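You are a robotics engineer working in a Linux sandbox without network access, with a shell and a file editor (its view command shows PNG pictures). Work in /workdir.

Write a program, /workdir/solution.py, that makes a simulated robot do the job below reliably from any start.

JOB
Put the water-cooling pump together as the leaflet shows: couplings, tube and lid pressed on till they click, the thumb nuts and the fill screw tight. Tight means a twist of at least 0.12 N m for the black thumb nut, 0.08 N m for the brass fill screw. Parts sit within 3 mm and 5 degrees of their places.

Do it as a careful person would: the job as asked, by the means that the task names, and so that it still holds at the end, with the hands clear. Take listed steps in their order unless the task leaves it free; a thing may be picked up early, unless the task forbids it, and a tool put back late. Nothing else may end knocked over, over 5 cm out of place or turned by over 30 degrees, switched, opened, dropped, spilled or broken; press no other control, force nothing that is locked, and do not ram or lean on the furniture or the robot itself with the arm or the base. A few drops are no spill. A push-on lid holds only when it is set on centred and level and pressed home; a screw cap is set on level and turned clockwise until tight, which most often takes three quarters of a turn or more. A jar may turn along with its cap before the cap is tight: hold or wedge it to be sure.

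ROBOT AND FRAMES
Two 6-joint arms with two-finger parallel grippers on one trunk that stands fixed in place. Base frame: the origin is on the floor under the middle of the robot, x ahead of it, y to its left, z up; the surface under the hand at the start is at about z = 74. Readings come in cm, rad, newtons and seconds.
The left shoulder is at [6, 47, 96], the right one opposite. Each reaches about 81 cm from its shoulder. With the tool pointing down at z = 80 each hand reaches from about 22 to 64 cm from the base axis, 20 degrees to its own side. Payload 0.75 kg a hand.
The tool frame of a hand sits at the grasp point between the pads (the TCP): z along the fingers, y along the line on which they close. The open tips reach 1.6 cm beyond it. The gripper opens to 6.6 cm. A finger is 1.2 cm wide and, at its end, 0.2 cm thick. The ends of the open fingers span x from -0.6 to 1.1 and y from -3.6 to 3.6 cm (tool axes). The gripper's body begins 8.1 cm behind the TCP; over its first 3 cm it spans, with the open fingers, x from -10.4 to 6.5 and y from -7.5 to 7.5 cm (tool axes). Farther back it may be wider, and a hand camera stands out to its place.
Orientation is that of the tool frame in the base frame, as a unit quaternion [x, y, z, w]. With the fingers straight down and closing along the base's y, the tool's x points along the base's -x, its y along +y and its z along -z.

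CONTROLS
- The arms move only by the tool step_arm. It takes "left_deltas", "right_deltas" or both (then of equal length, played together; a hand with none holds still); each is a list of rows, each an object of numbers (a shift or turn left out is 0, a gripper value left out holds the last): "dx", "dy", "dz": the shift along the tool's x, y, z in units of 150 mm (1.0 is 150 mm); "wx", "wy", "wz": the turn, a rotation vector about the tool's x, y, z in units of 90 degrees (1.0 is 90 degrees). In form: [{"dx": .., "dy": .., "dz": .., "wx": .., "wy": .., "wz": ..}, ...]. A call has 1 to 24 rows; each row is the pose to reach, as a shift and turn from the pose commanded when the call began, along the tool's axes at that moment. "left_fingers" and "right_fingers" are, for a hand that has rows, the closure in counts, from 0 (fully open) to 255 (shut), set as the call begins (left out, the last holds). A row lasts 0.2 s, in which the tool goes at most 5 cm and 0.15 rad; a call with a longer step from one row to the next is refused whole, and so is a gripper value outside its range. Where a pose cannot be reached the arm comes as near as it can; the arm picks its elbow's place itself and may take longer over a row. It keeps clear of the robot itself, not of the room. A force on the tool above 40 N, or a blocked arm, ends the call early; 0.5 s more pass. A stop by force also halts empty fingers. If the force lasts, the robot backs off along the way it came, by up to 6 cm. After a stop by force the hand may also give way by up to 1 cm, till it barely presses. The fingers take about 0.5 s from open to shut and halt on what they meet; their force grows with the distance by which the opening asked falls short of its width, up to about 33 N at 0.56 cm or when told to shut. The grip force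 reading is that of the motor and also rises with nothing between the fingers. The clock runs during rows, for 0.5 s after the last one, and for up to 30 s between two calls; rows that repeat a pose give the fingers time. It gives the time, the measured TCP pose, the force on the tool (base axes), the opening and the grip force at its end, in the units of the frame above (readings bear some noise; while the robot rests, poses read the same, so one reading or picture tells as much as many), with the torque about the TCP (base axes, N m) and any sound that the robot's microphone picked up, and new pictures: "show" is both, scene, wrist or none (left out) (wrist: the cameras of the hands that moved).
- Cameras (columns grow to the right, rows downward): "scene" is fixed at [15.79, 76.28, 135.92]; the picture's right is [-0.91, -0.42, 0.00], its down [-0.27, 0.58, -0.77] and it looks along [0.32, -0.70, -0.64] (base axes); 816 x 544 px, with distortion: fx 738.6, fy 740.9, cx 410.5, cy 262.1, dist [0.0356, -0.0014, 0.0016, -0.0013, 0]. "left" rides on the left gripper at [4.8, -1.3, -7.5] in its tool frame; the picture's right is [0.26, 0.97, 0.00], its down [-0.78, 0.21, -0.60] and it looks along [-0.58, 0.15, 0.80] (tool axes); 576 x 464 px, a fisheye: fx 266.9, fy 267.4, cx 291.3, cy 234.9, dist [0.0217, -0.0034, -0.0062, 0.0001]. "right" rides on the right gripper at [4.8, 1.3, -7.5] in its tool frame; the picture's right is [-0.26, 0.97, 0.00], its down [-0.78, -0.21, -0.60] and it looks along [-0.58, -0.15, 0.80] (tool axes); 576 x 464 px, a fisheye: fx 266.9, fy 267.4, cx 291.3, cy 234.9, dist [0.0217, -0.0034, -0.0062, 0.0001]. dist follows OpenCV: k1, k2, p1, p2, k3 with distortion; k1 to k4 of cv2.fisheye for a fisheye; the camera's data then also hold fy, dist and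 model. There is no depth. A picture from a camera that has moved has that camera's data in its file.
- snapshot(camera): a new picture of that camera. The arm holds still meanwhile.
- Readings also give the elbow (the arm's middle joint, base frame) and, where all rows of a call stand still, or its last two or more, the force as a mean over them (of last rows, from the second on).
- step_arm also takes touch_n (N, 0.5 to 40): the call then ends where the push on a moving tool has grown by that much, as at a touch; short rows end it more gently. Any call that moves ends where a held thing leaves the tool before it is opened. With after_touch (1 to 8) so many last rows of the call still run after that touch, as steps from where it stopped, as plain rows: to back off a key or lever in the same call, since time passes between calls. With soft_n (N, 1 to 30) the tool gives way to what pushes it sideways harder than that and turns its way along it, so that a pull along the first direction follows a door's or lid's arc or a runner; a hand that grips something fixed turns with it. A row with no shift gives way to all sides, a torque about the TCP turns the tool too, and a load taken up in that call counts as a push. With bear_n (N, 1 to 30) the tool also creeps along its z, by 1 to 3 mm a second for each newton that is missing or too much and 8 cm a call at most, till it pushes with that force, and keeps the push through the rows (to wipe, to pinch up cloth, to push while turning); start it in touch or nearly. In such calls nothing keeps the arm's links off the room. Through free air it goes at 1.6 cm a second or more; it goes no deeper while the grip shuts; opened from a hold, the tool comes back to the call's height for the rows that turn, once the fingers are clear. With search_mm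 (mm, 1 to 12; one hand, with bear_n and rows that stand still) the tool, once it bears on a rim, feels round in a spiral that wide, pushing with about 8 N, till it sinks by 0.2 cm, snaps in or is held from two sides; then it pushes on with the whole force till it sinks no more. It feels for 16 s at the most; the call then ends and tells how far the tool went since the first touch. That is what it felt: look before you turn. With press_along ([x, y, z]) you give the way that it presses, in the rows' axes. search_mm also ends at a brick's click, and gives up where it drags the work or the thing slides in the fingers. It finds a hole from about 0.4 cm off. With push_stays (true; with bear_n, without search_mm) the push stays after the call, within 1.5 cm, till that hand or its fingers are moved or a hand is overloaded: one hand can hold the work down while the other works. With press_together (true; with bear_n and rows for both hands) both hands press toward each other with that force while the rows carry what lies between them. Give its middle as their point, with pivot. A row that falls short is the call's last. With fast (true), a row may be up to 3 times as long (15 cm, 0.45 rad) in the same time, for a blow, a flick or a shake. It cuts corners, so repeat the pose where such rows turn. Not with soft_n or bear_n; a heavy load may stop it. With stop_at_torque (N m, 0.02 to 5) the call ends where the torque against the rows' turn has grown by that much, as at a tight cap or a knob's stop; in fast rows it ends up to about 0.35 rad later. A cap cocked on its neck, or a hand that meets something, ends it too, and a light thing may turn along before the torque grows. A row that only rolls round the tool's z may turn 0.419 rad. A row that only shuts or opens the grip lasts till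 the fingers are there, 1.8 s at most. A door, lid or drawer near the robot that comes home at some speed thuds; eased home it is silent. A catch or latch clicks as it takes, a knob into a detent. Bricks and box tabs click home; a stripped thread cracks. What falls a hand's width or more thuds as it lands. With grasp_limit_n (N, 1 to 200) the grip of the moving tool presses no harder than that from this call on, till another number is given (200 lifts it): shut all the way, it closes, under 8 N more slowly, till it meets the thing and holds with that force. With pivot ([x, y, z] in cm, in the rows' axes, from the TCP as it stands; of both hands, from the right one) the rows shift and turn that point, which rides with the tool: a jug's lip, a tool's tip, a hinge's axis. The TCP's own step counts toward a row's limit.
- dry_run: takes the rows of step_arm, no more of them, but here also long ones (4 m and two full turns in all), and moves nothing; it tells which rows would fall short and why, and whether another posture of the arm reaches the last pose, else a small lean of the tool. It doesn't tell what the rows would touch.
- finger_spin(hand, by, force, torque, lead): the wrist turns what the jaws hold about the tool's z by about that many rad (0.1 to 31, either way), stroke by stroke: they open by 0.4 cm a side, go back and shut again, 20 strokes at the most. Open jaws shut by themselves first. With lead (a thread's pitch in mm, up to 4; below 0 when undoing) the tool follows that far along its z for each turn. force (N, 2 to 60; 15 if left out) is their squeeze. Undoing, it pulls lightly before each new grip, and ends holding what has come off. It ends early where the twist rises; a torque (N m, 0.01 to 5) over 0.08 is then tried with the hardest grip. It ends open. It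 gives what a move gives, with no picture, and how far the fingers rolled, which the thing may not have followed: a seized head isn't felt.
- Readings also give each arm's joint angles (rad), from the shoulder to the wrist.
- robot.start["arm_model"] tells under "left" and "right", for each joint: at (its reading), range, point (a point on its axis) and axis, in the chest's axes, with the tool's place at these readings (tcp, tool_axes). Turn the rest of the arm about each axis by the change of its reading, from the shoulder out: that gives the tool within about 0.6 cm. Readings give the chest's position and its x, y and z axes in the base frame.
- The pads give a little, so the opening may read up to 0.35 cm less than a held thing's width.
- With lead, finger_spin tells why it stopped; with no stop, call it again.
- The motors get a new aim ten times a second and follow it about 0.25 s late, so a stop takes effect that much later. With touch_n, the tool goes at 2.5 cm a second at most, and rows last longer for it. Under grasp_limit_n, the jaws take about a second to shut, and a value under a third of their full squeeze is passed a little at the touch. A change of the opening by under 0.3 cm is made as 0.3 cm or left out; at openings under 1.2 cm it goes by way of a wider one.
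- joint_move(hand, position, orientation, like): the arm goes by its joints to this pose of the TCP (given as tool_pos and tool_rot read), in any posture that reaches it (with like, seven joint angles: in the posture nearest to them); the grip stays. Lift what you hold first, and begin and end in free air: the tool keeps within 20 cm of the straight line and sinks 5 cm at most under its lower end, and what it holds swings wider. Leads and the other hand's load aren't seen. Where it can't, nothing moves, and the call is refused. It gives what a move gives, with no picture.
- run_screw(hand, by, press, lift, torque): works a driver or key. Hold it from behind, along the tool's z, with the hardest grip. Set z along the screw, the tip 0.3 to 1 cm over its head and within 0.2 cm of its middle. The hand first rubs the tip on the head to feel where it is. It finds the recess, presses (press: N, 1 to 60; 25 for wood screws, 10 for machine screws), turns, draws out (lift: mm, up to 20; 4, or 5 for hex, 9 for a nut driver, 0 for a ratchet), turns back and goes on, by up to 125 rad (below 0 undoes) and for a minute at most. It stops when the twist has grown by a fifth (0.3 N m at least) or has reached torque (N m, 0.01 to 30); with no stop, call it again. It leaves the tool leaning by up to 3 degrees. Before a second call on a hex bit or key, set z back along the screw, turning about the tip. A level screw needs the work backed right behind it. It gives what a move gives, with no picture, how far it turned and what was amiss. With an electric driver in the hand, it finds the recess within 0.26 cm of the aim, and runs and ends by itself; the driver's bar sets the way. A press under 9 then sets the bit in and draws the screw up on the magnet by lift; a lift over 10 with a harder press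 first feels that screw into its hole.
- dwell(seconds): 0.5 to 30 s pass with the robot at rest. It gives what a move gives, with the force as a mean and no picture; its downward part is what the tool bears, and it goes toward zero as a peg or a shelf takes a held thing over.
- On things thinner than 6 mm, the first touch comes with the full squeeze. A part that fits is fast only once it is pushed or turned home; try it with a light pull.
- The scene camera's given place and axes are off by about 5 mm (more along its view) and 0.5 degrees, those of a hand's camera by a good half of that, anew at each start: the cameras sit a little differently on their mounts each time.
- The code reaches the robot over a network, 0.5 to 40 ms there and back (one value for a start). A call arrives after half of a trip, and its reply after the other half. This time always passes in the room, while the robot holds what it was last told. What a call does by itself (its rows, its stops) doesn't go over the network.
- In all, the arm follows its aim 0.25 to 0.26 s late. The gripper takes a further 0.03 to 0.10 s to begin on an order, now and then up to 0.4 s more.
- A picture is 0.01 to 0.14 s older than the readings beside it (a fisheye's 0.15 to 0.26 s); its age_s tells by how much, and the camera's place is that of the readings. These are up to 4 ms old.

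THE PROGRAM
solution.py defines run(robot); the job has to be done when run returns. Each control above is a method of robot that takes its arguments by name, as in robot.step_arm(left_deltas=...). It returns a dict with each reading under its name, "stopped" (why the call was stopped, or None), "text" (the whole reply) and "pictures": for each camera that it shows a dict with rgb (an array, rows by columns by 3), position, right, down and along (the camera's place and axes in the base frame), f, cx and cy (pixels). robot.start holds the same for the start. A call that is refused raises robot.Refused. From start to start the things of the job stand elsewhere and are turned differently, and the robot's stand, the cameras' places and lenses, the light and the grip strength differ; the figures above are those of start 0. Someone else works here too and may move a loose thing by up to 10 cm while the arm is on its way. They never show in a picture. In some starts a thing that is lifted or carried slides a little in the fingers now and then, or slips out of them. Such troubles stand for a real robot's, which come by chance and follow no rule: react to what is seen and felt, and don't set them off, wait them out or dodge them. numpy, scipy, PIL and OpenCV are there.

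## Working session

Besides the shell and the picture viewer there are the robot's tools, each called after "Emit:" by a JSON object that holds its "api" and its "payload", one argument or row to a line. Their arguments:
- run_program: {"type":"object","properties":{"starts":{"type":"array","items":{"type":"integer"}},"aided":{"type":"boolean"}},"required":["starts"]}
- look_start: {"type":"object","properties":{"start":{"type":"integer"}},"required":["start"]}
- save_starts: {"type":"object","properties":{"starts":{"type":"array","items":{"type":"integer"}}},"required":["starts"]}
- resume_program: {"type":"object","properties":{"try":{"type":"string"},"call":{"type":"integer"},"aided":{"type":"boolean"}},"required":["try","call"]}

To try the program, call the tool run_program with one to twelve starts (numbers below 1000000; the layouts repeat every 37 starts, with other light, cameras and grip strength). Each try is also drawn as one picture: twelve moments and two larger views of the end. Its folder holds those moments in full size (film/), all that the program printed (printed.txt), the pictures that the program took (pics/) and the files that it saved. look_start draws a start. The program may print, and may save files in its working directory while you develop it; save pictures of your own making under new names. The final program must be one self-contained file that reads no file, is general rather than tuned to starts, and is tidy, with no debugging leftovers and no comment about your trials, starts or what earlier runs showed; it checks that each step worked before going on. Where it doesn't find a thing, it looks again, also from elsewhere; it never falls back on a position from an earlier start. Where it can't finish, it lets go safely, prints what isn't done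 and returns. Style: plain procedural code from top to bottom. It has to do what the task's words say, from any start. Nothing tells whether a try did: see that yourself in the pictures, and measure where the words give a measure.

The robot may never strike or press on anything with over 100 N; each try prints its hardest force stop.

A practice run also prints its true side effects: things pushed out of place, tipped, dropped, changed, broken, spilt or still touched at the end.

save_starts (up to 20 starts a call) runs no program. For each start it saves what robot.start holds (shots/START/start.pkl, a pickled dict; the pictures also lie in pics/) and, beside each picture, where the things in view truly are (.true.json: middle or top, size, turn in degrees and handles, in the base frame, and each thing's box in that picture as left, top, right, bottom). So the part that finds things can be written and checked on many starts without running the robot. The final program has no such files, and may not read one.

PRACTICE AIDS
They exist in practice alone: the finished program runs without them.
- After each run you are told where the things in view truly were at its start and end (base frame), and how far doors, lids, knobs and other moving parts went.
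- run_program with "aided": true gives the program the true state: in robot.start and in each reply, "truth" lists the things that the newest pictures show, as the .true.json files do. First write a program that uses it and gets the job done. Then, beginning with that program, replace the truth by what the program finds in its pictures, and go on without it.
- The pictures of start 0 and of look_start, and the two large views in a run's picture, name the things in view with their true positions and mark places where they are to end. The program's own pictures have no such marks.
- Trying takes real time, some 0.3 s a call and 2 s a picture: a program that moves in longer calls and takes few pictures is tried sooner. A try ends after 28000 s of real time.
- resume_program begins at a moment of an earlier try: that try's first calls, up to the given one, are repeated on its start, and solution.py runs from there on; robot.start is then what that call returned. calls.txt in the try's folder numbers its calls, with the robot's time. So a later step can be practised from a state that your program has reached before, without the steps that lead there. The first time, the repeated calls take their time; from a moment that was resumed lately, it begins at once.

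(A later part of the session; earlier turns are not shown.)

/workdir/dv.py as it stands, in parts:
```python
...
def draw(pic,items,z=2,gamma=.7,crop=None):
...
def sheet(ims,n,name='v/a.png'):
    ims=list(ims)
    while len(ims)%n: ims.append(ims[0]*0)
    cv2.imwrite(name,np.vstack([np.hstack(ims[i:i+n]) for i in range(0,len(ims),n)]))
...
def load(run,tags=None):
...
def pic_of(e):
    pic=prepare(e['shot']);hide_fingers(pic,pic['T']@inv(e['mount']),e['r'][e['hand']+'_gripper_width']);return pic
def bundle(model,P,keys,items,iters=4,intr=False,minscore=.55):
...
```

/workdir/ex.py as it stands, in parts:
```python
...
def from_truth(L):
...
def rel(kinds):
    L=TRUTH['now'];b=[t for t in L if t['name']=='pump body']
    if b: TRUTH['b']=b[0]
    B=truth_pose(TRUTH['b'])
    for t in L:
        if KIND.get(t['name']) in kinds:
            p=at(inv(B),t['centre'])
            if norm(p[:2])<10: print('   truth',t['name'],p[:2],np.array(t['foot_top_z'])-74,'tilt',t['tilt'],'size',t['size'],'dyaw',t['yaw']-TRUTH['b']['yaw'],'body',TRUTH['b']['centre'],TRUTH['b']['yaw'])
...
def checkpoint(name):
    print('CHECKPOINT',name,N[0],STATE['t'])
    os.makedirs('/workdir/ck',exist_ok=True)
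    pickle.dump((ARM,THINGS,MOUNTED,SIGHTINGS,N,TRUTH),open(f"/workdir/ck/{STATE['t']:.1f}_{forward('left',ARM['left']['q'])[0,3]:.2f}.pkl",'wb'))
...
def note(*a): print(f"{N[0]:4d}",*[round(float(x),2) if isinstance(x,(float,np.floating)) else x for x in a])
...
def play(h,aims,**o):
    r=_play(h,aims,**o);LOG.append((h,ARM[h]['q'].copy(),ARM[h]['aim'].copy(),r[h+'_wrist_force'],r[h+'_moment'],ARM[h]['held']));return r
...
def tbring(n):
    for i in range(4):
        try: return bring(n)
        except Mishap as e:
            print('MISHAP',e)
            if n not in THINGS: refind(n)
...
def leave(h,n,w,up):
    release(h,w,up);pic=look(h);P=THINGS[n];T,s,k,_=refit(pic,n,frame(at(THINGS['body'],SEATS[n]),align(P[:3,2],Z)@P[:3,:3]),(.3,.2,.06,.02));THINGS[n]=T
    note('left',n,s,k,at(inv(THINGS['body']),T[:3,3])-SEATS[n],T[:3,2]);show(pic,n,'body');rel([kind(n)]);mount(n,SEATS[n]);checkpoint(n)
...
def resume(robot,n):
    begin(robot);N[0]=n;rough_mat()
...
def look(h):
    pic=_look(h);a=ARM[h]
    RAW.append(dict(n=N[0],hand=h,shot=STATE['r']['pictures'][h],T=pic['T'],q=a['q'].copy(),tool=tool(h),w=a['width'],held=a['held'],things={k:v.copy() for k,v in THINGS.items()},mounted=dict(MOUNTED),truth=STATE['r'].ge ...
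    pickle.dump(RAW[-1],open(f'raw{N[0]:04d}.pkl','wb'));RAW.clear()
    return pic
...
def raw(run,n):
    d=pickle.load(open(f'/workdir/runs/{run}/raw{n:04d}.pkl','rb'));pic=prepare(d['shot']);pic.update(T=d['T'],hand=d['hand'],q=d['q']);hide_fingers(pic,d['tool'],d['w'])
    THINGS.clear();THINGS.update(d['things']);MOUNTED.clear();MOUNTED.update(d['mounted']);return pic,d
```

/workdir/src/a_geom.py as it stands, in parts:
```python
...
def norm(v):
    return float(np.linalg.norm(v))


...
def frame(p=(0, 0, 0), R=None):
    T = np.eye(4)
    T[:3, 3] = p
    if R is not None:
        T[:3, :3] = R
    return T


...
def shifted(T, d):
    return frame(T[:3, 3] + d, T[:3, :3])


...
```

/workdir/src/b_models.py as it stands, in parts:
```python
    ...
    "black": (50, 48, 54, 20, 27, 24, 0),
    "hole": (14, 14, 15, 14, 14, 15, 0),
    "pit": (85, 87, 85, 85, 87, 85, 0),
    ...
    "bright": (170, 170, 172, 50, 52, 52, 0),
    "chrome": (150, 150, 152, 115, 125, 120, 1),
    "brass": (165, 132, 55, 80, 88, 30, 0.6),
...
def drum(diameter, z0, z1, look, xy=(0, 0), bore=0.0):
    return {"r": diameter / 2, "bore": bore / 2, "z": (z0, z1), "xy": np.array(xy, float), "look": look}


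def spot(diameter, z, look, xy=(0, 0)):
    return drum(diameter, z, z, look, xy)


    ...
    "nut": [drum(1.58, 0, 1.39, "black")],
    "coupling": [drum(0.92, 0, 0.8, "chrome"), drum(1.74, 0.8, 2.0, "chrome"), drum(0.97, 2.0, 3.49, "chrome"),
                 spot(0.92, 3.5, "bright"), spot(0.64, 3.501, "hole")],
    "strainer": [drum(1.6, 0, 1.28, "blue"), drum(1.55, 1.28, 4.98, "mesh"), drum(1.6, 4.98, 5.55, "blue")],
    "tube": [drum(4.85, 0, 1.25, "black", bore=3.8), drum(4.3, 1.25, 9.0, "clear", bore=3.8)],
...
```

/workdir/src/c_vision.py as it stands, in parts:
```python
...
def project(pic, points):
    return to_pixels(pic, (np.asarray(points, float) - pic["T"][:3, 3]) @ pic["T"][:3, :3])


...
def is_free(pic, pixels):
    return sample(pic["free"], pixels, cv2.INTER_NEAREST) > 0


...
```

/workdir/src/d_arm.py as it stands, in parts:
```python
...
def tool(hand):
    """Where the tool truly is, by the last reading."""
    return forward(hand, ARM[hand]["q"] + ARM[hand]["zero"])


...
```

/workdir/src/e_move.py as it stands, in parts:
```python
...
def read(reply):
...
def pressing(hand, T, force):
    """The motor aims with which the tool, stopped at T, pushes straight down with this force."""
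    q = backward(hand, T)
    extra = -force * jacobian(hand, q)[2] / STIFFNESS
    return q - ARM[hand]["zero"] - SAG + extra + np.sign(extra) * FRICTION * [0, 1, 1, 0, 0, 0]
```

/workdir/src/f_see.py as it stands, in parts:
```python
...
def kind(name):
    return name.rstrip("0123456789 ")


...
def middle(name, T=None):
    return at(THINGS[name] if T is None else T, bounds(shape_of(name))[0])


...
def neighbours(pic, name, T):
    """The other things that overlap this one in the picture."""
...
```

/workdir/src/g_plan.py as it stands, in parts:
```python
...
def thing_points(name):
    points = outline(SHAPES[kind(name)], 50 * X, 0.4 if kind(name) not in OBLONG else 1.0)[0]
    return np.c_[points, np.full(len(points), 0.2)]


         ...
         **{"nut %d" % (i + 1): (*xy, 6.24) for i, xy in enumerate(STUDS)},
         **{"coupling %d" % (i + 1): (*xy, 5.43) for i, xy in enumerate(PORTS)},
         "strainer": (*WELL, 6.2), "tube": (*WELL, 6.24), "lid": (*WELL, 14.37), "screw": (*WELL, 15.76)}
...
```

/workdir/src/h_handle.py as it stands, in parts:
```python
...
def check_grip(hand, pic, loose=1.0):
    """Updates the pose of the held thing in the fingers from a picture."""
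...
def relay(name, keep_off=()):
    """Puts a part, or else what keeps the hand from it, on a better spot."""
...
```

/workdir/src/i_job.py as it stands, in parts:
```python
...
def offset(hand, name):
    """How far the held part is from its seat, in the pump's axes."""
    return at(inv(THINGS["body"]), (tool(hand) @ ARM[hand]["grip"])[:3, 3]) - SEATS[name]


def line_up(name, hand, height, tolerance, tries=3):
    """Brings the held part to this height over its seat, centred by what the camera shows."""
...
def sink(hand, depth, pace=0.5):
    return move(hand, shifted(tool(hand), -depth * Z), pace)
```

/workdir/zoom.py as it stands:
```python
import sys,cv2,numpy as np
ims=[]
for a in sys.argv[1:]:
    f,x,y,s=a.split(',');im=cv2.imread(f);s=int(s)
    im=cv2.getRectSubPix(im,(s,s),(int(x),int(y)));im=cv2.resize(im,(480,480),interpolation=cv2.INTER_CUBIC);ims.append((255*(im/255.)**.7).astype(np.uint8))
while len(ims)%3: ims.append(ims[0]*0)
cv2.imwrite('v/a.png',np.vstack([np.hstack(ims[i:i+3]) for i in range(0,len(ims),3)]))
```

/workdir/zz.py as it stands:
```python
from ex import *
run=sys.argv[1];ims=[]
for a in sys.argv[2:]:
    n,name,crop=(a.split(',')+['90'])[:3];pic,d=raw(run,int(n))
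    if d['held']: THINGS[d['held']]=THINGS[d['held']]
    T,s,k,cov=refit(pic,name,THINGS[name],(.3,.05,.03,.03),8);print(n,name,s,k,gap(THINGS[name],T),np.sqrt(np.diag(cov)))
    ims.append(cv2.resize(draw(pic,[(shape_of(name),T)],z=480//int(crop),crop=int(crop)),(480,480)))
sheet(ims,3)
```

View /workdir/v/a.png

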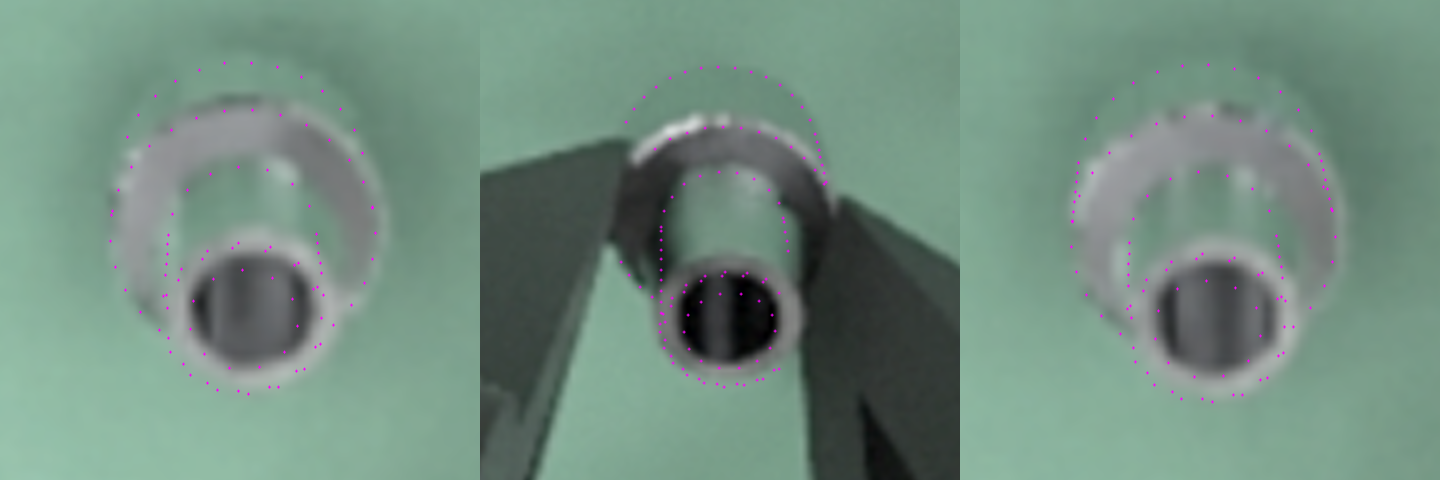

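```bash
cd /workdir; cat > solution.py <<'E'
import sys,re; sys.path.insert(0,'/workdir')
from ex import *
def run(robot):
    resume(robot,256);n='coupling 2';h='left';a=ARM[h]
    GRIPS['coupling']=((0, 0, 2.95), 0.35, 1.05, 3.0, 200);WIDTHS['coupling']=1.1
    T=tool(h)
    for F in (2,5,8,11,14,17,20,24,28):
        r=play(h,[pressing(h,shifted(T,-.5*Z),F)]*3);note(F,offset(h,n),gap(T,tool(h))[3:]/DEG,a['force'],r[h+'_moment'],a['width'])
        pic=look(h);rel(['coupling'])
    play(h,[a['q']-SAG]*2);note('relaxed',offset(h,n))
    leave(h,n,3.0,4)
E
cat > an27.py <<'E'
from ex import *
import dv
dv.pic_of=lambda e:e
E=pickle.load(open('E.pkl','rb'));print(E[0].keys() if isinstance(E,list) else E.keys())
E
python3 an27.py; cat an16.py | head -30
```

```text
dict_keys(['r', 'cmd', 'hand', 'tag', 'shot', 'mount', 'start', 'run'])
from dv import *
np.set_printoptions(precision=1)
for r in sys.argv[1:]:
    L=pickle.load(open(f'runs/{r}/log.pkl','rb'))
    for tag in dict.fromkeys(l['tag'] for l in L):
        S=[l for l in L if l['tag']==tag]
        for par in (0,):
            E=np.array([l['err'] for l in S]);Q=np.array([l['q']-l['goal'] for l in S])*1e3
            print(r,tag,par,'xy rms/max',np.array([np.sqrt((E[:,:2]**2).sum(1).mean()),np.hypot(*E[:,:2].T).max()])*10,'z',np.array([E[:,2].mean(),E[:,2].std()])*10,'q mean',Q.mean(0),'std',Q.std(0))
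for l in L[8:32]: print(l['tag'].ljust(6),(l['q']-l['goal'])*1e3,(l['q']-l['aim'])*1e3,l['side'],l['err'][:3]*10,l['F'])
```

Emit:
{"api": "resume_program", "payload": {
  "try": "030_start7",
  "call": 256,
  "aided": true
}}

```text
start 7: the program ran to its end; ended at 412 s after 23 calls; force stops 0; side effects: none; picture: runs/031_start7/film.png
truly, at the start (base frame, cm): pump body middle [38.3, 10.3, 77.4], turned 89.0 degrees; orange impeller middle [49.9, 17.0, 75.1], turned -111.0 degrees; red seal ring middle [30.0, 24.7, 75.5], turned -101.0 degrees; white pump top middle [46.2, 29.2, 75.6], turned -127.0 degrees; blue strainer middle [37.2, -2.6, 76.8], turned -43.0 degrees; black thumb nut middle [44.6, -4.9, 74.7], turned -29.0 degrees; black thumb nut middle [24.0, -20.9, 74.7], turned -111.0 degrees; black thumb nut middle [28.2, -22.2, 74.7], turned -148.0 degrees; black thumb nut middle [25.1, 5.6, 74.7], turned 46.0 degrees; chrome hose coupling middle [46.4, -10.1, 74.9], turned -79.0 degrees; chrome hose coupling middle [49.8, 9.0, 74.9], turned 176.0 degrees; clear reservoir tube middle [25.2, -12.3, 76.3], turned 167.0 degrees; black reservoir lid middle [28.3, -28.5, 75.0], turned -119.0 degrees; brass fill screw middle [44.5, -17.4, 75.0], turned -13.0 degrees; fitting holder middle [36.6, -18.0, 74.7], turned -90.0 degrees; seal holder middle [30.0, 24.7, 74.9], turned -101.0 degrees
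truly, at the end (base frame, cm): pump body middle [29.4, 7.1, 77.4], turned 89.0 degrees; white pump top middle [29.3, 7.1, 79.6], turned 89.0 degrees; blue strainer middle [37.2, -2.6, 76.8], turned -43.0 degrees; black thumb nut middle [44.6, -4.9, 74.7], turned -29.0 degrees; black thumb nut middle [24.0, -20.9, 74.7], turned -111.0 degrees; black thumb nut middle [28.2, -22.2, 74.7], turned -148.0 degrees; black thumb nut middle [47.5, -29.8, 74.7], turned 60.0 degrees; chrome hose coupling middle [46.4, -10.1, 74.9], turned -79.0 degrees; chrome hose coupling middle [30.9, 10.1, 81.2], turned 30.0 degrees; clear reservoir tube middle [25.2, -12.3, 76.3], turned 167.0 degrees; black reservoir lid middle [28.3, -28.5, 75.0], turned -119.0 degrees; brass fill screw middle [44.5, -17.4, 75.0], turned -13.0 degrees; seal holder middle [30.0, 24.7, 74.9], turned -101.0 degrees; key switch middle [34.7, -46.9, 75.5], turned -90.0 degrees; key switch middle [34.7, -50.5, 75.5], turned -90.0 degrees; key switch middle [38.5, -46.9, 75.5], turned -90.0 degrees
/workdir/ck/396.4_30.70.pkl
 257 2 [-0.09  0.02  0.43] [-0.08 -0.08  0.09] [-0.4 -1.  11.8] [0.02, -0.02, 0.01] 0.96
   truth chrome hose coupling [ 2.93 -1.55] [5.8 9.4] tilt 2 size [1.8, 1.8, 3.5] dyaw -60.0 body [29.4, 7.1, 77.4] 89.0
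 259 5 [-0.09  0.03  0.4 ] [-0.08 -0.08  0.09] [-3.2  3.8 13.9] [0.05, -0.05, 0.06] 0.96
   truth chrome hose coupling [ 2.93 -1.55] [5.8 9.4] tilt 2 size [1.8, 1.8, 3.5] dyaw -60.0 body [29.4, 7.1, 77.4] 89.0
 261 8 [-0.06  0.04  0.37] [ 0.01 -0.01  0.08] [-2.7  5.2 14.5] [-0.14, 0.08, 0.0] 0.96
   truth chrome hose coupling [ 3.03 -1.55] [5.8 9.4] tilt 2 size [1.8, 1.8, 3.5] dyaw -59.0 body [29.4, 7.1, 77.4] 89.0
 263 11 [-0.07  0.02  0.32] [-0.08 -0.08  0.02] [ 2.9 -3.4 19. ] [0.22, 0.26, 0.0] 0.96
   truth chrome hose coupling [ 3.03 -1.55] [5.7 9.3] tilt 2 size [1.8, 1.8, 3.5] dyaw -59.0 body [29.4, 7.1, 77.4] 89.0
 265 14 [-0.07  0.04  0.28] [ 0.   -0.17  0.02] [ 2.2 -3.4 20.6] [0.19, 0.26, 0.07] 0.96
   truth chrome hose coupling [ 3.03 -1.55] [5.7 9.3] tilt 3 size [1.8, 1.8, 3.5] dyaw -59.0 body [29.4, 7.1, 77.4] 89.0
   > 267 step_arm ['heard: snap']
 267 17 [-0.08  0.08 -0.05] [ 0.01 -0.02  0.03] [ 2.5 -5.8 18.8] [0.22, 0.13, 0.07] 0.96
   truth chrome hose coupling [ 3.03 -1.55] [5.4 9. ] tilt 2 size [1.8, 1.8, 3.5] dyaw -59.0 body [29.4, 7.1, 77.4] 89.0
 269 20 [-0.07  0.09 -0.05] [ 0.09 -0.11 -0.22] [ 4.4 -6.6 20.9] [0.12, 0.14, 0.02] 0.96
   truth chrome hose coupling [ 3.03 -1.55] [5.4 9. ] tilt 2 size [1.8, 1.8, 3.5] dyaw -59.0 body [29.4, 7.1, 77.4] 89.0
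 271 24 [-0.08  0.09 -0.06] [ 0.09 -0.11 -0.22] [ 4.1 -6.9 26. ] [0.21, 0.19, 0.11] 0.96
   truth chrome hose coupling [ 3.03 -1.45] [5.4 9. ] tilt 2 size [1.8, 1.8, 3.5] dyaw -59.0 body [29.4, 7.1, 77.4] 89.0
 273 28 [-0.08  0.1  -0.07] [ 0.09 -0.11 -0.21] [-0.4 -2.8 25. ] [0.07, -0.01, 0.06] 0.96
   truth chrome hose coupling [ 2.93 -1.45] [5.4 8.9] tilt 2 size [1.8, 1.8, 3.5] dyaw -59.0 body [29.4, 7.1, 77.4] 89.0
 275 relaxed [-0.06  0.11 -0.05]
 279 left coupling 2 0.72 82 [-0.26 -0.03 -0.19] [-0.01  0.07  1.  ]
   truth chrome hose coupling [ 3.03 -1.45] [5.4 8.9] tilt 2 size [1.8, 1.8, 3.5] dyaw -59.0 body [29.4, 7.1, 77.4] 89.0
CHECKPOINT coupling 2 279 412.1
```

```bash
cd /workdir
cat > an27.py <<'E'
from ex import *
import dv
dv.pic_of=lambda e:e
def items(run,ns,name,sp=(.3,.03,.01,.02)):
    out=[]
    for n in ns:
        pic,d=raw(run,n);pic['run']=run;T=THINGS[name]
        out.append(dict(e=pic,T=T,cov=np.diag([sp[0],sp[0],sp[1],sp[2],sp[2],sp[3]])**2,reach=8,others=neighbours(pic,name,T)))
    return out
if __name__=='__main__':
    LOOKS['chrome']=(150,150,152,95,127,107,1);LOOKS['hole']=(30,30,32,30,30,32,0);LOOKS['bright']=(150,150,152,50,52,52,0)
    I=items('029_start7',[232,245,258,268],'coupling 2')+items('030_start7',[232],'coupling 2')+items('030_start7',[238,242,246,250],'coupling 2',(.3,.05,.04,.02))+items('031_start7',[279],'coupling 2',(.3,.1,.03,.02))
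    I[-1]['T']=frame(at(THINGS['body'],(3,-1.5,5.4)))
    def model(P): return [drum(0.92, 0, 0.75, "chrome"), drum(P['d'], 0.75, P['z'], "chrome"), drum(P['n'], P['z'], P['h']-.01, "chrome"),spot(P['m'], P['h'], "bright"), spot(P['b'], P['h']+.001, "hole")]
    P=bundle(model,dict(d=1.8,z=2.2,n=.95,h=3.5,m=.92,b=.64),['d','z','n','m','b'],I,6,minscore=.4)
    sheet([cv2.resize(draw(i['e'],[(model(P),i['T'])],z=6,crop=80),(360,360)) for i in I],5)
    print([round(i['score'],2) for i in I])
E
python3 an27.py
```

```text
{'d': 1.787, 'z': 2.138, 'n': 1.018, 'h': 3.5, 'm': 0.92, 'b': 0.703} [0.66 0.56 0.81 0.  ] 10
{'d': 1.784, 'z': 2.073, 'n': 1.058, 'h': 3.5, 'm': 0.92, 'b': 0.728} [0.8  0.67 0.35 0.  ] 10
{'d': 1.788, 'z': 2.065, 'n': 1.057, 'h': 3.5, 'm': 0.92, 'b': 0.728} [0.8  0.68 0.34 0.  ] 10
[0.76, 0.77, 0.68, 0.71, 0.76, 0.78, 0.93, 0.92, 0.87, 0.81]
```

View /workdir/v/a.png

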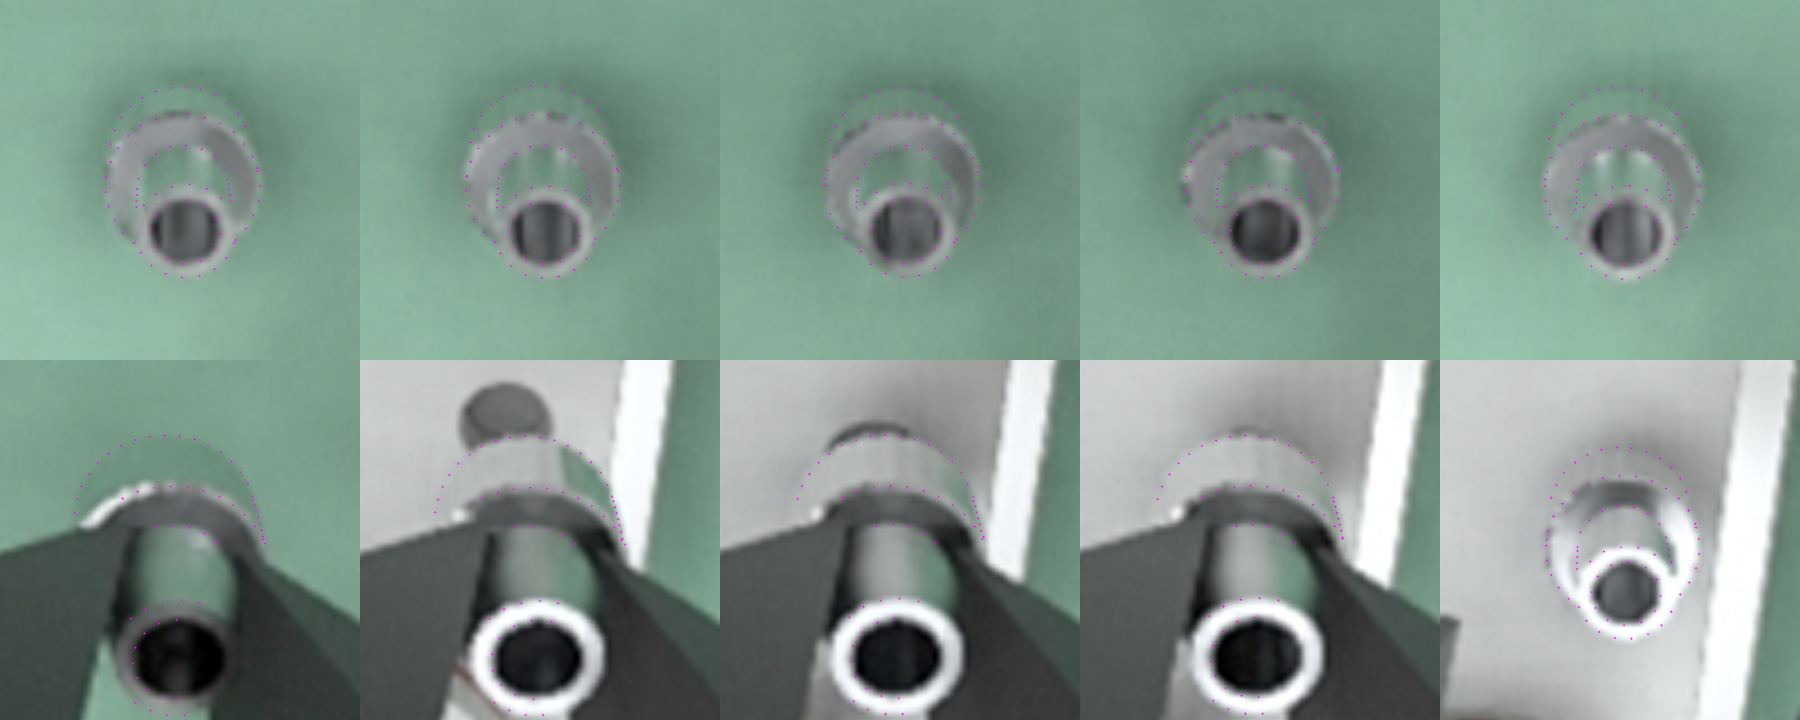

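```bash
cd /workdir; python3 - <<'E'
s=open('/workdir/src/b_models.py').read()
old=s[s.index('    "coupling": ['):s.index('    "strainer": [')]
s=s.replace(old,'''    "coupling": [drum(0.92, 0, 0.75, "chrome"), drum(1.79, 0.75, 2.07, "chrome"), drum(1.06, 2.07, 3.5, "chrome"),
                 spot(0.73, 3.501, "hole")],
''').replace('"chrome": (150, 150, 152, 115, 125, 120, 1)','"chrome": (150, 150, 152, 100, 126, 110, 1)').replace('"hole": (14, 14, 15, 14, 14, 15, 0)','"hole": (25, 25, 27, 25, 25, 27, 0)')
open('/workdir/src/b_models.py','w').write(s)
s=open('/workdir/src/g_plan.py').read()
s=s.replace("(*xy, 5.43)","(*xy, 5.42)")
open('/workdir/src/g_plan.py','w').write(s)
E
cat > solution.py <<'E'
import sys,re; sys.path.insert(0,'/workdir')
from ex import *
def run(robot):
    resume(robot,279);n='strainer'
    h=tbring(n);a=ARM[h];line_up(n,h,1.35,.06,4);rel([n]);checkpoint('lined')
    for z in (1.0,.7,.4,.1,-.2,-.5):
        sink(h,offset(h,n)[2]-z);pic=look(h);check_grip(h,pic,.5);note('at',offset(h,n),a['force']);rel([n])
    leave(h,n,3.0,4)
    relay('tube');rel(['tube']);checkpoint('tube')
E
```

```text
(no output)
```

Emit:
{"api": "resume_program", "payload": {
  "try": "031_start7",
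  "call": 279,
  "aided": true
}}

```text
start 7: the program crashed; ended at 482 s after 52 calls; force stops 0; side effects: none; picture: runs/032_start7/film.png
truly, at the start (base frame, cm): pump body middle [38.3, 10.3, 77.4], turned 89.0 degrees; orange impeller middle [49.9, 17.0, 75.1], turned -111.0 degrees; red seal ring middle [30.0, 24.7, 75.5], turned -101.0 degrees; white pump top middle [46.2, 29.2, 75.6], turned -127.0 degrees; blue strainer middle [37.2, -2.6, 76.8], turned -43.0 degrees; black thumb nut middle [44.6, -4.9, 74.7], turned -29.0 degrees; black thumb nut middle [24.0, -20.9, 74.7], turned -111.0 degrees; black thumb nut middle [28.2, -22.2, 74.7], turned -148.0 degrees; black thumb nut middle [25.1, 5.6, 74.7], turned 46.0 degrees; chrome hose coupling middle [46.4, -10.1, 74.9], turned -79.0 degrees; chrome hose coupling middle [49.8, 9.0, 74.9], turned 176.0 degrees; clear reservoir tube middle [25.2, -12.3, 76.3], turned 167.0 degrees; black reservoir lid middle [28.3, -28.5, 75.0], turned -119.0 degrees; brass fill screw middle [44.5, -17.4, 75.0], turned -13.0 degrees; fitting holder middle [36.6, -18.0, 74.7], turned -90.0 degrees; seal holder middle [30.0, 24.7, 74.9], turned -101.0 degrees
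truly, at the end (base frame, cm): pump body middle [29.4, 7.1, 77.4], turned 89.0 degrees; white pump top middle [29.3, 7.0, 79.6], turned 89.0 degrees; blue strainer middle [29.3, 5.2, 83.0], turned -30.0 degrees; black thumb nut middle [44.6, -4.9, 74.7], turned -29.0 degrees; black thumb nut middle [24.0, -20.9, 74.7], turned -111.0 degrees; black thumb nut middle [28.2, -22.2, 74.7], turned -148.0 degrees; black thumb nut middle [47.5, -29.8, 74.7], turned 60.0 degrees; chrome hose coupling middle [46.4, -10.1, 74.9], turned -79.0 degrees; chrome hose coupling middle [30.9, 10.0, 81.2], turned 30.0 degrees; clear reservoir tube middle [25.2, -12.3, 76.3], turned 167.0 degrees; black reservoir lid middle [28.3, -28.5, 75.0], turned -119.0 degrees; brass fill screw middle [44.5, -17.4, 75.0], turned -13.0 degrees; fitting holder middle [36.6, -18.0, 74.7], turned -90.0 degrees; seal holder middle [30.0, 24.7, 74.9], turned -101.0 degrees; key switch middle [34.7, -46.9, 75.5], turned -90.0 degrees; key switch middle [38.5, -46.9, 75.5], turned -90.0 degrees
ody [29.4, 7.1, 77.4] 89.0
CHECKPOINT lined 309 457.2
 311 grip strainer 0.86 83 [-0.06 -0.01 -0.01  0.   -0.01  0.  ] 1.35
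 311 at [-0.01 -0.01  0.96] [ 6.8 15.5 -0.5]
   truth blue strainer [-1.8   0.07] [ 6.9 12.5] tilt 1 size [1.6, 1.6, 5.6] dyaw -118.0 body [29.4, 7.1, 77.4] 89.0
 313 grip strainer 0.84 78 [-0.05 -0.02 -0.02  0.   -0.01  0.  ] 1.35
 313 at [-0.07  0.01  0.85] [-3.1 -6.7 -2. ]
   truth blue strainer [-1.9   0.07] [ 6.7 12.4] tilt 1 size [1.6, 1.6, 5.6] dyaw -118.0 body [29.4, 7.1, 77.4] 89.0
 315 grip strainer 0.65 78 [-0.02 -0.03  0.    0.   -0.    0.  ] 1.35
 315 at [-0.06 -0.    0.31] [ 6.  14.8 -1.7]
   truth blue strainer [-1.9   0.07] [ 6.2 11.8] tilt 1 size [1.6, 1.6, 5.6] dyaw -118.0 body [29.4, 7.1, 77.4] 89.0
 317 grip strainer 0.65 68 [-0.15  0.01  0.02 -0.   -0.03 -0.  ] 1.35
 317 at [ 0.02 -0.02  0.51] [ 0.   1.  -0.4]
   truth blue strainer [-1.9   0.07] [ 6.4 12.1] tilt 3 size [1.6, 1.6, 5.6] dyaw -118.0 body [29.4, 7.1, 77.4] 89.0
 319 grip strainer 0.67 88 [ 0.24 -0.01 -0.01  0.    0.06  0.  ] 1.35
 319 at [-0.06 -0.    0.25] [ -6.1 -16.8  -1.4]
   truth blue strainer [-1.9   0.07] [ 6.2 11.8] tilt 0 size [1.6, 1.6, 5.6] dyaw -119.0 body [29.4, 7.1, 77.4] 89.0
 321 grip strainer 0.65 99 [ 0.16 -0.   -0.11  0.    0.05 -0.  ] 1.35
 321 at [ 0.02 -0.03  0.14] [ 6.2 16.5  4.7]
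   truth blue strainer [-1.8   0.07] [ 6.2 11.8] tilt 2 size [1.6, 1.6, 5.6] dyaw -119.0 body [29.4, 7.1, 77.4] 89.0
 325 left strainer 0.8 110 [-0.31  0.18  0.23] [0.03 0.04 1.  ]
   truth blue strainer [-1.9   0.07] [ 6.2 11.8] tilt 0 size [1.6, 1.6, 5.6] dyaw -119.0 body [29.4, 7.1, 77.4] 89.0
CHECKPOINT strainer 325 470.3
 326 relay tube right [ 24.89 -13.62  76.83] 35 0 [40.55  6.23 76.42]
 331 check tube 0.3 266 [-0.68  0.26  0.14  0.   -0.   -0.03]
Traceback (most recent call last):
  File "solution.py", line 9, in run
    relay('tube');rel(['tube']);checkpoint('tube')
    ~~~~~^^^^^^^^
  File "/workdir/src/h_handle.py", line 229, in relay
    take(name, plan)
    ~~~~^^^^^^^^^^^^
  File "/workdir/src/h_handle.py", line 172, in take
    grasp_at(name, plan)
    ~~~~~~~~^^^^^^^^^^^^
  File "/workdir/src/h_handle.py", line 155, in grasp_at
    raise Mishap("the %s is not where it was" % name)
dv.Mishap: the tube is not where it was
```

```bash
cd /workdir; head -22 runs/032_start7/printed.txt | cut -c1-160; ls runs/032_start7/raw*; python3 zz.py 032_start7 $(ls runs/032_start7/raw* | sed 's/.*raw0*//;s/.pkl//' | sed -n '1p;2p;3p;5p;9p' | sed 's/$/,strainer,160/') 331,tube,240
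```

```text
/workdir/ck/412.1_30.65.pkl
 280 bring strainer right [37.38 -2.3  79.45]
 285 check strainer 0.85 79 [-0.32  0.11  0.04 -0.    0.   -0.02]
 291 took strainer 0.21 1.35
 293 grip strainer 0.9 99 [-0.12 -0.03 -0.24  0.   -0.   -0.  ] 1.35
 297 grip strainer 0.92 97 [ 0.01  0.   -0.03 -0.   -0.   -0.  ] 1.35
 297 pump 0.69 346 [ 0.02  0.16 -0.04  0.   -0.   -0.  ]
 301 grip strainer 0.89 95 [-0.02 -0.   -0.   -0.   -0.   -0.  ] 1.35
 301 pump 0.69 368 [-0.   -0.02 -0.02  0.   -0.   -0.  ]
 301 lined [ 0.16 -0.1   1.43]
 305 grip strainer 0.78 97 [-0.02 -0.01  0.    0.   -0.   -0.  ] 1.35
 305 pump 0.69 366 [-0.05  0.03  0.01  0.   -0.    0.  ]
 305 lined [-0.06 -0.1   1.3 ]
 309 grip strainer 0.75 84 [-0.03  0.02  0.   -0.   -0.01 -0.  ] 1.35
 309 pump 0.69 381 [ 0.02 -0.    0.01  0.    0.   -0.  ]
 309 lined [-0.05  0.02  1.07]
   truth blue strainer [-1.8   0.07] [ 7.  12.6] tilt 1 size [1.6, 1.6, 5.6] dyaw -118.0 body [29.4, 7.1, 77.4] 89.0
CHECKPOINT lined 309 457.2
 311 grip strainer 0.86 83 [-0.06 -0.01 -0.01  0.   -0.01  0.  ] 1.35
 311 at [-0.01 -0.01  0.96] [ 6.8 15.5 -0.5]
   truth blue strainer [-1.8   0.07] [ 6.9 12.5] tilt 1 size [1.6, 1.6, 5.6] dyaw -118.0 body [29.4, 7.1, 77.4] 89.0
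 313 grip strainer 0.84 78 [-0.05 -0.02 -0.02  0.   -0.01  0.  ] 1.35
runs/032_start7/raw0285.pkl
runs/032_start7/raw0293.pkl
runs/032_start7/raw0297.pkl
runs/032_start7/raw0301.pkl
runs/032_start7/raw0305.pkl
runs/032_start7/raw0309.pkl
runs/032_start7/raw0311.pkl
runs/032_start7/raw0313.pkl
runs/032_start7/raw0315.pkl
runs/032_start7/raw0317.pkl
runs/032_start7/raw0319.pkl
runs/032_start7/raw0321.pkl
runs/032_start7/raw0325.pkl
runs/032_start7/raw0331.pkl
285 strainer 0.8476847775243781 79 [-0.32  0.11  0.02 -0.    0.    0.  ] [0.01 0.01 0.04 0.   0.   0.03]
293 strainer 0.8636002123411786 101 [ 0.13  0.11  0.07 -0.01  0.    0.  ] [0.01 0.01 0.04 0.   0.   0.03]
297 strainer 0.8982696063952474 99 [ 0.   -0.    0.01  0.   -0.    0.  ] [0.01 0.01 0.04 0.   0.   0.03]
305 strainer 0.7859765007648193 97 [ 0.    0.01 -0.    0.    0.    0.  ] [0.01 0.02 0.04 0.   0.   0.03]
315 strainer 0.7288876512725095 66 [ 0.05  0.   -0.01 -0.   -0.01 -0.  ] [0.01 0.01 0.04 0.   0.   0.03]
331 tube 0.3902054520872933 237 [-0.33  0.46  0.35  0.08 -0.02 -0.  ] [0.01 0.03 0.03 0.01 0.03 0.  ]
```

View /workdir/v/a.png

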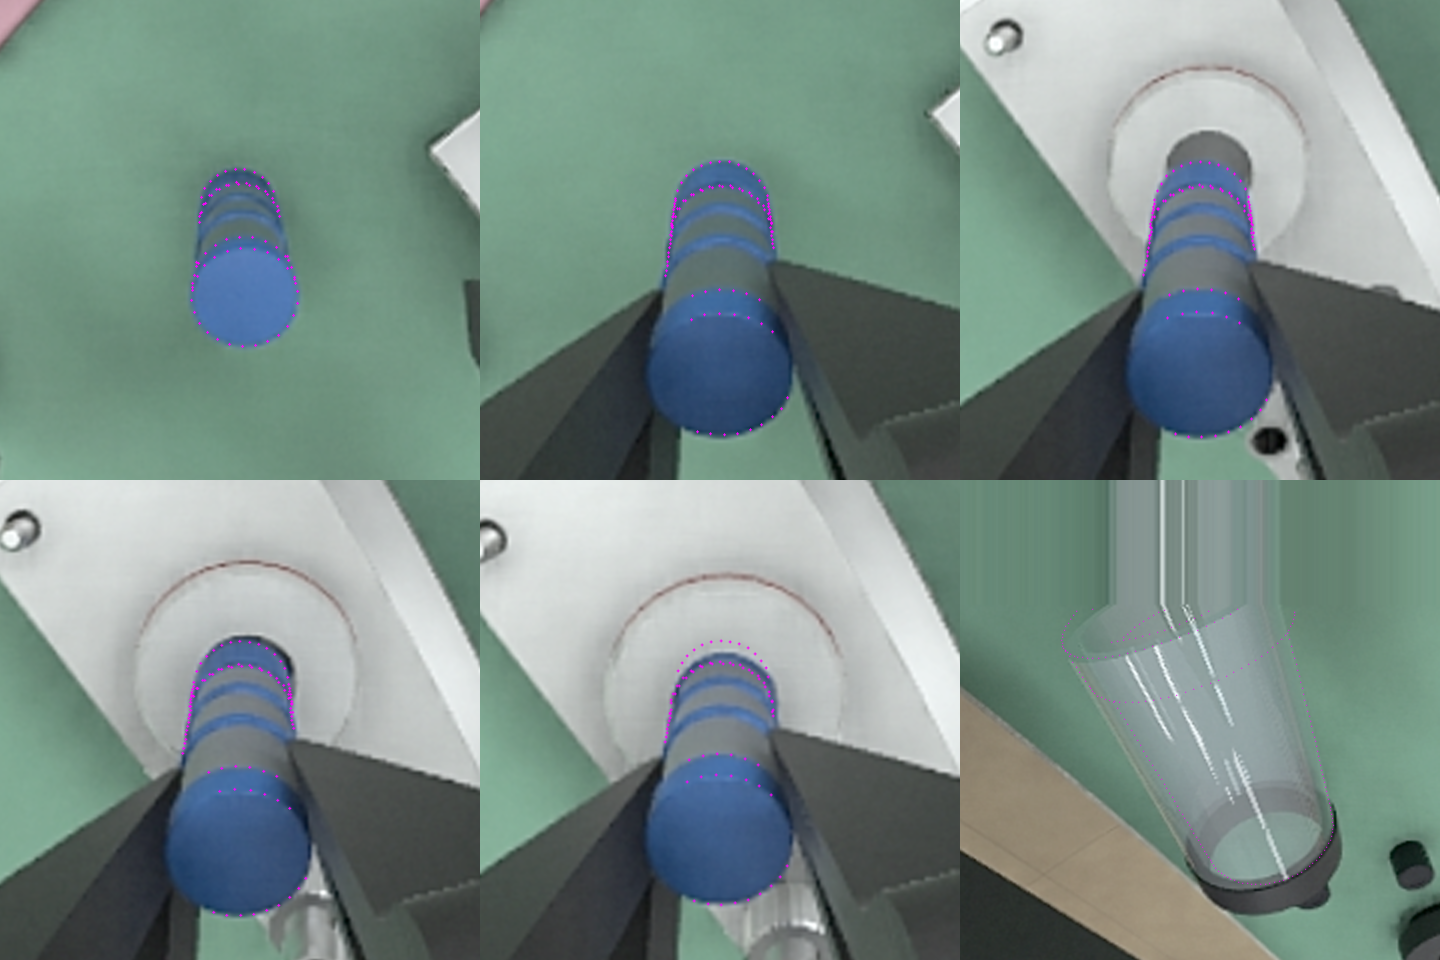

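```bash
cd /workdir
cat > an28.py <<'E'
from ex import *
E=pickle.load(open('E.pkl','rb'))
def cands(name,maxd=30,minvis=.97):
    out=[]
    for e in E:
        if not e['r'].get('truth'): continue
        Th=from_truth(e['r']['truth'])
        for n,T in Th.items():
            if kind(n)!=name: continue
            d=norm(np.array(e['shot']['position'])-middle(n,T))
            if d>maxd: continue
            pic=pic_of(e);u=project(pic,at(T,thing_points(n)[:,:3]))
            if is_free(pic,u).mean()>minvis: out.append((d,e,n,Th))
    return sorted(out,key=lambda o:o[0])
if __name__=='__main__':
    C=cands('tube',28,.9);print(len(C),[(round(c[0]),c[1]['run'][-2:]) for c in C])
    ims=[]
    for d,e,n,Th in C[:12]:
        pic=pic_of(e);c=project(pic,middle(n,Th[n]));s=int(13*267/d)
        ims.append(cv2.resize((255*(cv2.getRectSubPix(pic['rgb'][...,::-1].copy(),(s,s),tuple(map(float,c)))/255.)**.7).astype(np.uint8),(400,400),interpolation=cv2.INTER_CUBIC))
    sheet(ims,4)
E
python3 an28.py
```

```text
24 [(12, 't0'), (12, '27'), (13, 't2'), (13, 't0'), (13, 't7'), (13, '27'), (14, 't2'), (14, 't7'), (15, 't2'), (15, 't2'), (18, 't7'), (18, '27'), (18, 't0'), (19, 't2'), (22, 't2'), (22, 't7'), (24, 't7'), (25, 't2'), (25, 't2'), (26, 't7'), (27, '27'), (27, 't7'), (28, 't0'), (28, 't7')]
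```

View /workdir/v/a.png

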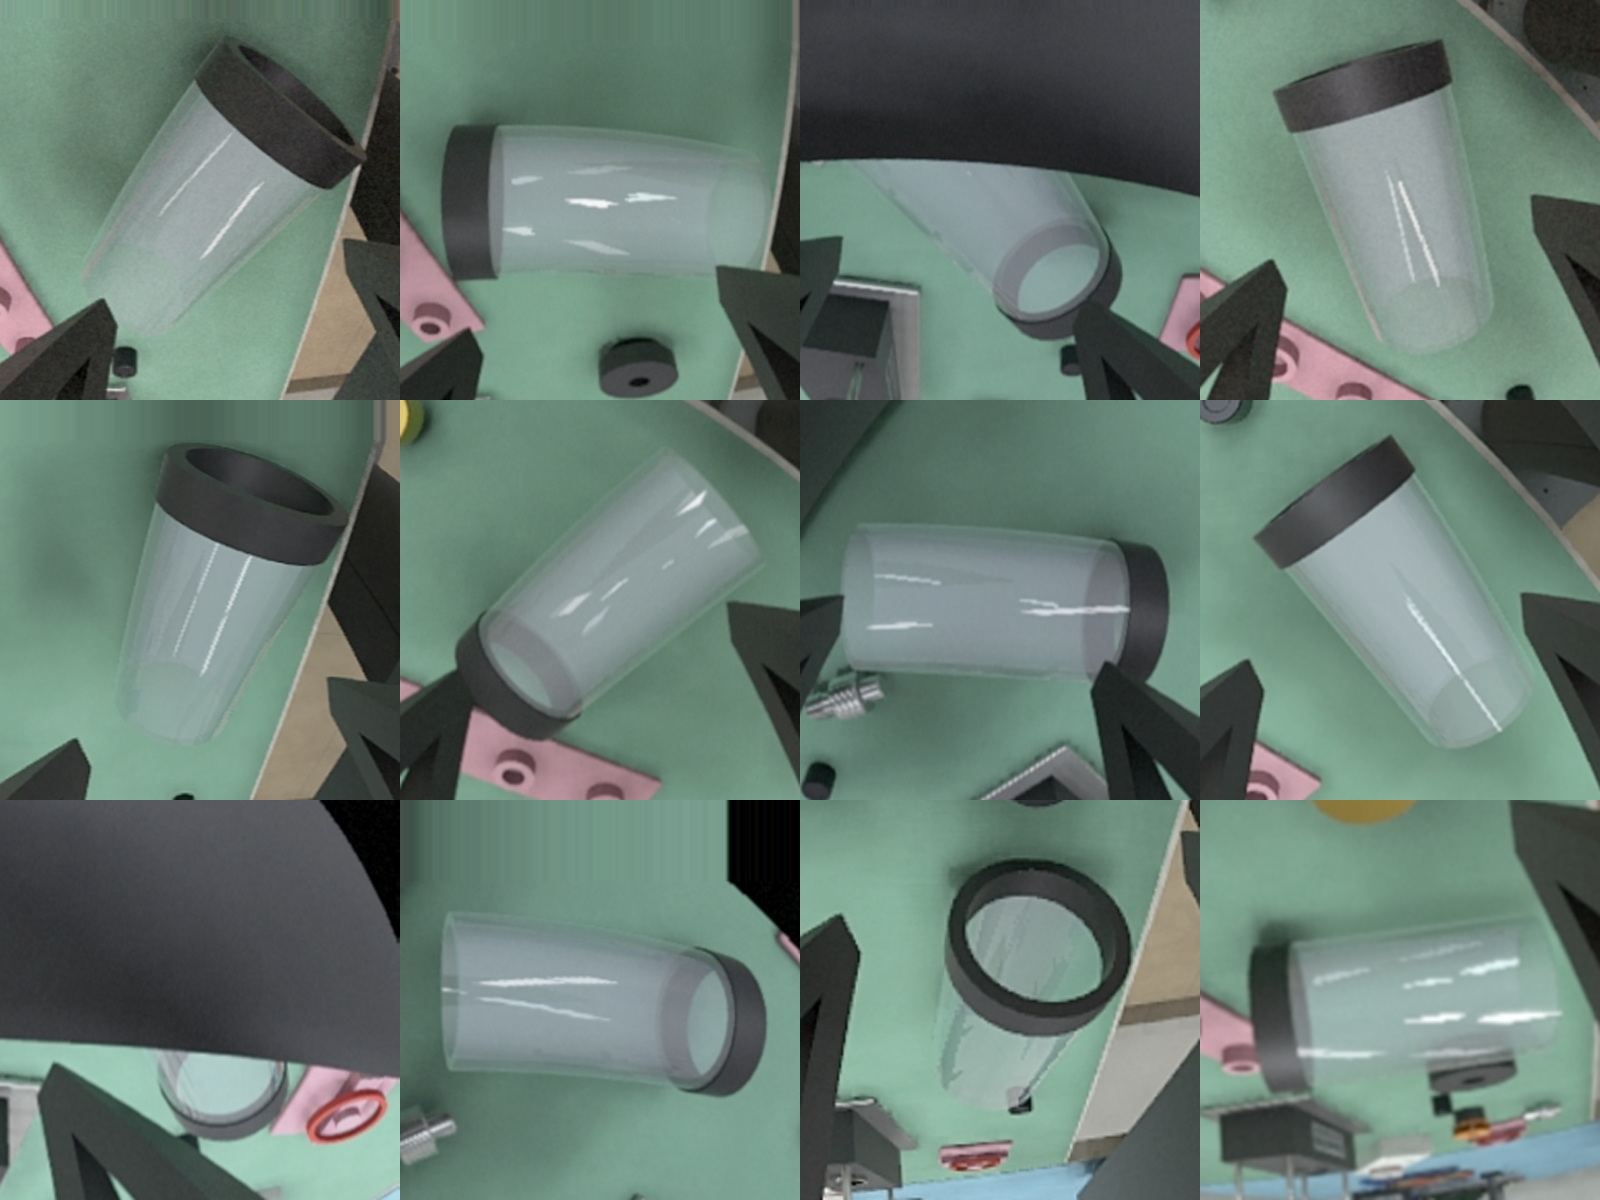

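```bash
cd /workdir; cat > an29.py <<'E'
from an28 import *
import dv
C=cands('tube',26,.9);print([t for t in C[0][1]['r']['truth'] if 'tube' in t['name']])
I=[]
for d,e,n,Th in C:
    if e['shot']['position'][0]<19.5: continue
    T=Th[n];P=e
    I.append(dict(e=e,T=T,cov=np.diag([.15,.15,.06,.02,.02,.03])**2,reach=8))
    # prior about the middle
def model(P): return [drum(P['D'],0,P['c'],'black',bore=P['b']),drum(P['d'],P['c'],P['h'],'clear',bore=P['i'])]
P=bundle(model,dict(D=4.85,c=1.25,b=3.8,d=4.3,h=9.,i=3.8),['D','c','b','d','h','i'],I,6,minscore=.35)
ims=[]
for i in I[:12]:
    pic=pic_of(i['e']);d=norm(pic['T'][:3,3]-i['T'][:3,3]);s=int(13*267/d);ims.append(cv2.resize(draw(pic,[(model(P),i['T'])],z=3,crop=s),(400,400)))
sheet(ims,4);print([round(i['score'],2) for i in I]);print(np.array([gap(i['prior'][0],i['T']) for i in I]))
E
python3 an29.py
```

```text
[{'name': 'clear reservoir tube', 'centre': [26.1, -15.9, 76.3], 'size': [4.9, 4.8, 9.0], 'yaw': 144.0, 'tilt': 91, 'foot_top_z': [73.9, 78.8]}]
{'D': 4.804, 'c': 1.235, 'b': 3.963, 'd': 4.32, 'h': 9.032, 'i': 4.152} [0.38 0.26 0.69 0.  ] 16
{'D': 4.804, 'c': 1.015, 'b': 4.125, 'd': 4.384, 'h': 8.983, 'i': 4.367} [0.41 0.26 0.32 0.  ] 12
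{'D': 4.802, 'c': 0.956, 'b': 4.138, 'd': 4.391, 'h': 8.955, 'i': 4.384} [0.41 0.26 0.32 0.  ] 12
[0.4, 0.37, 0.45, 0.44, 0.26, 0.38, 0.5, 0.43, 0.4, 0.34, 0.34, 0.41, 0.51, 0.56, 0.33, 0.41]
[[ 0.05 -0.05 -0.09 -0.01  0.   -0.  ]
 [-0.21 -0.11  0.12 -0.02 -0.07 -0.03]
 [-0.14  0.11  0.02  0.01 -0.01  0.  ]
 [-0.09  0.19 -0.06 -0.01  0.   -0.  ]
 [-0.07 -0.11 -0.05  0.    0.01  0.  ]
 [ 0.1  -0.28  0.08  0.01 -0.02  0.01]
 [-0.01  0.17  0.03 -0.02  0.    0.  ]
 [-0.16  0.21 -0.05 -0.05  0.01 -0.02]
 [ 0.    0.35  0.1  -0.   -0.01  0.  ]
 [-0.    0.15 -0.02 -0.01  0.01  0.01]
 [-0.24  0.04 -0.04 -0.02  0.03  0.01]
 [-0.28 -0.19  0.1  -0.06  0.01  0.01]
 [-0.05 -0.03  0.04 -0.02  0.   -0.02]
 [-0.96 -0.57 -0.04  0.   -0.    0.03]
 [ 0.01 -0.16 -0.04 -0.01  0.01  0.01]
 [ 0.01  0.1  -0.02  0.03 -0.01  0.  ]]
```

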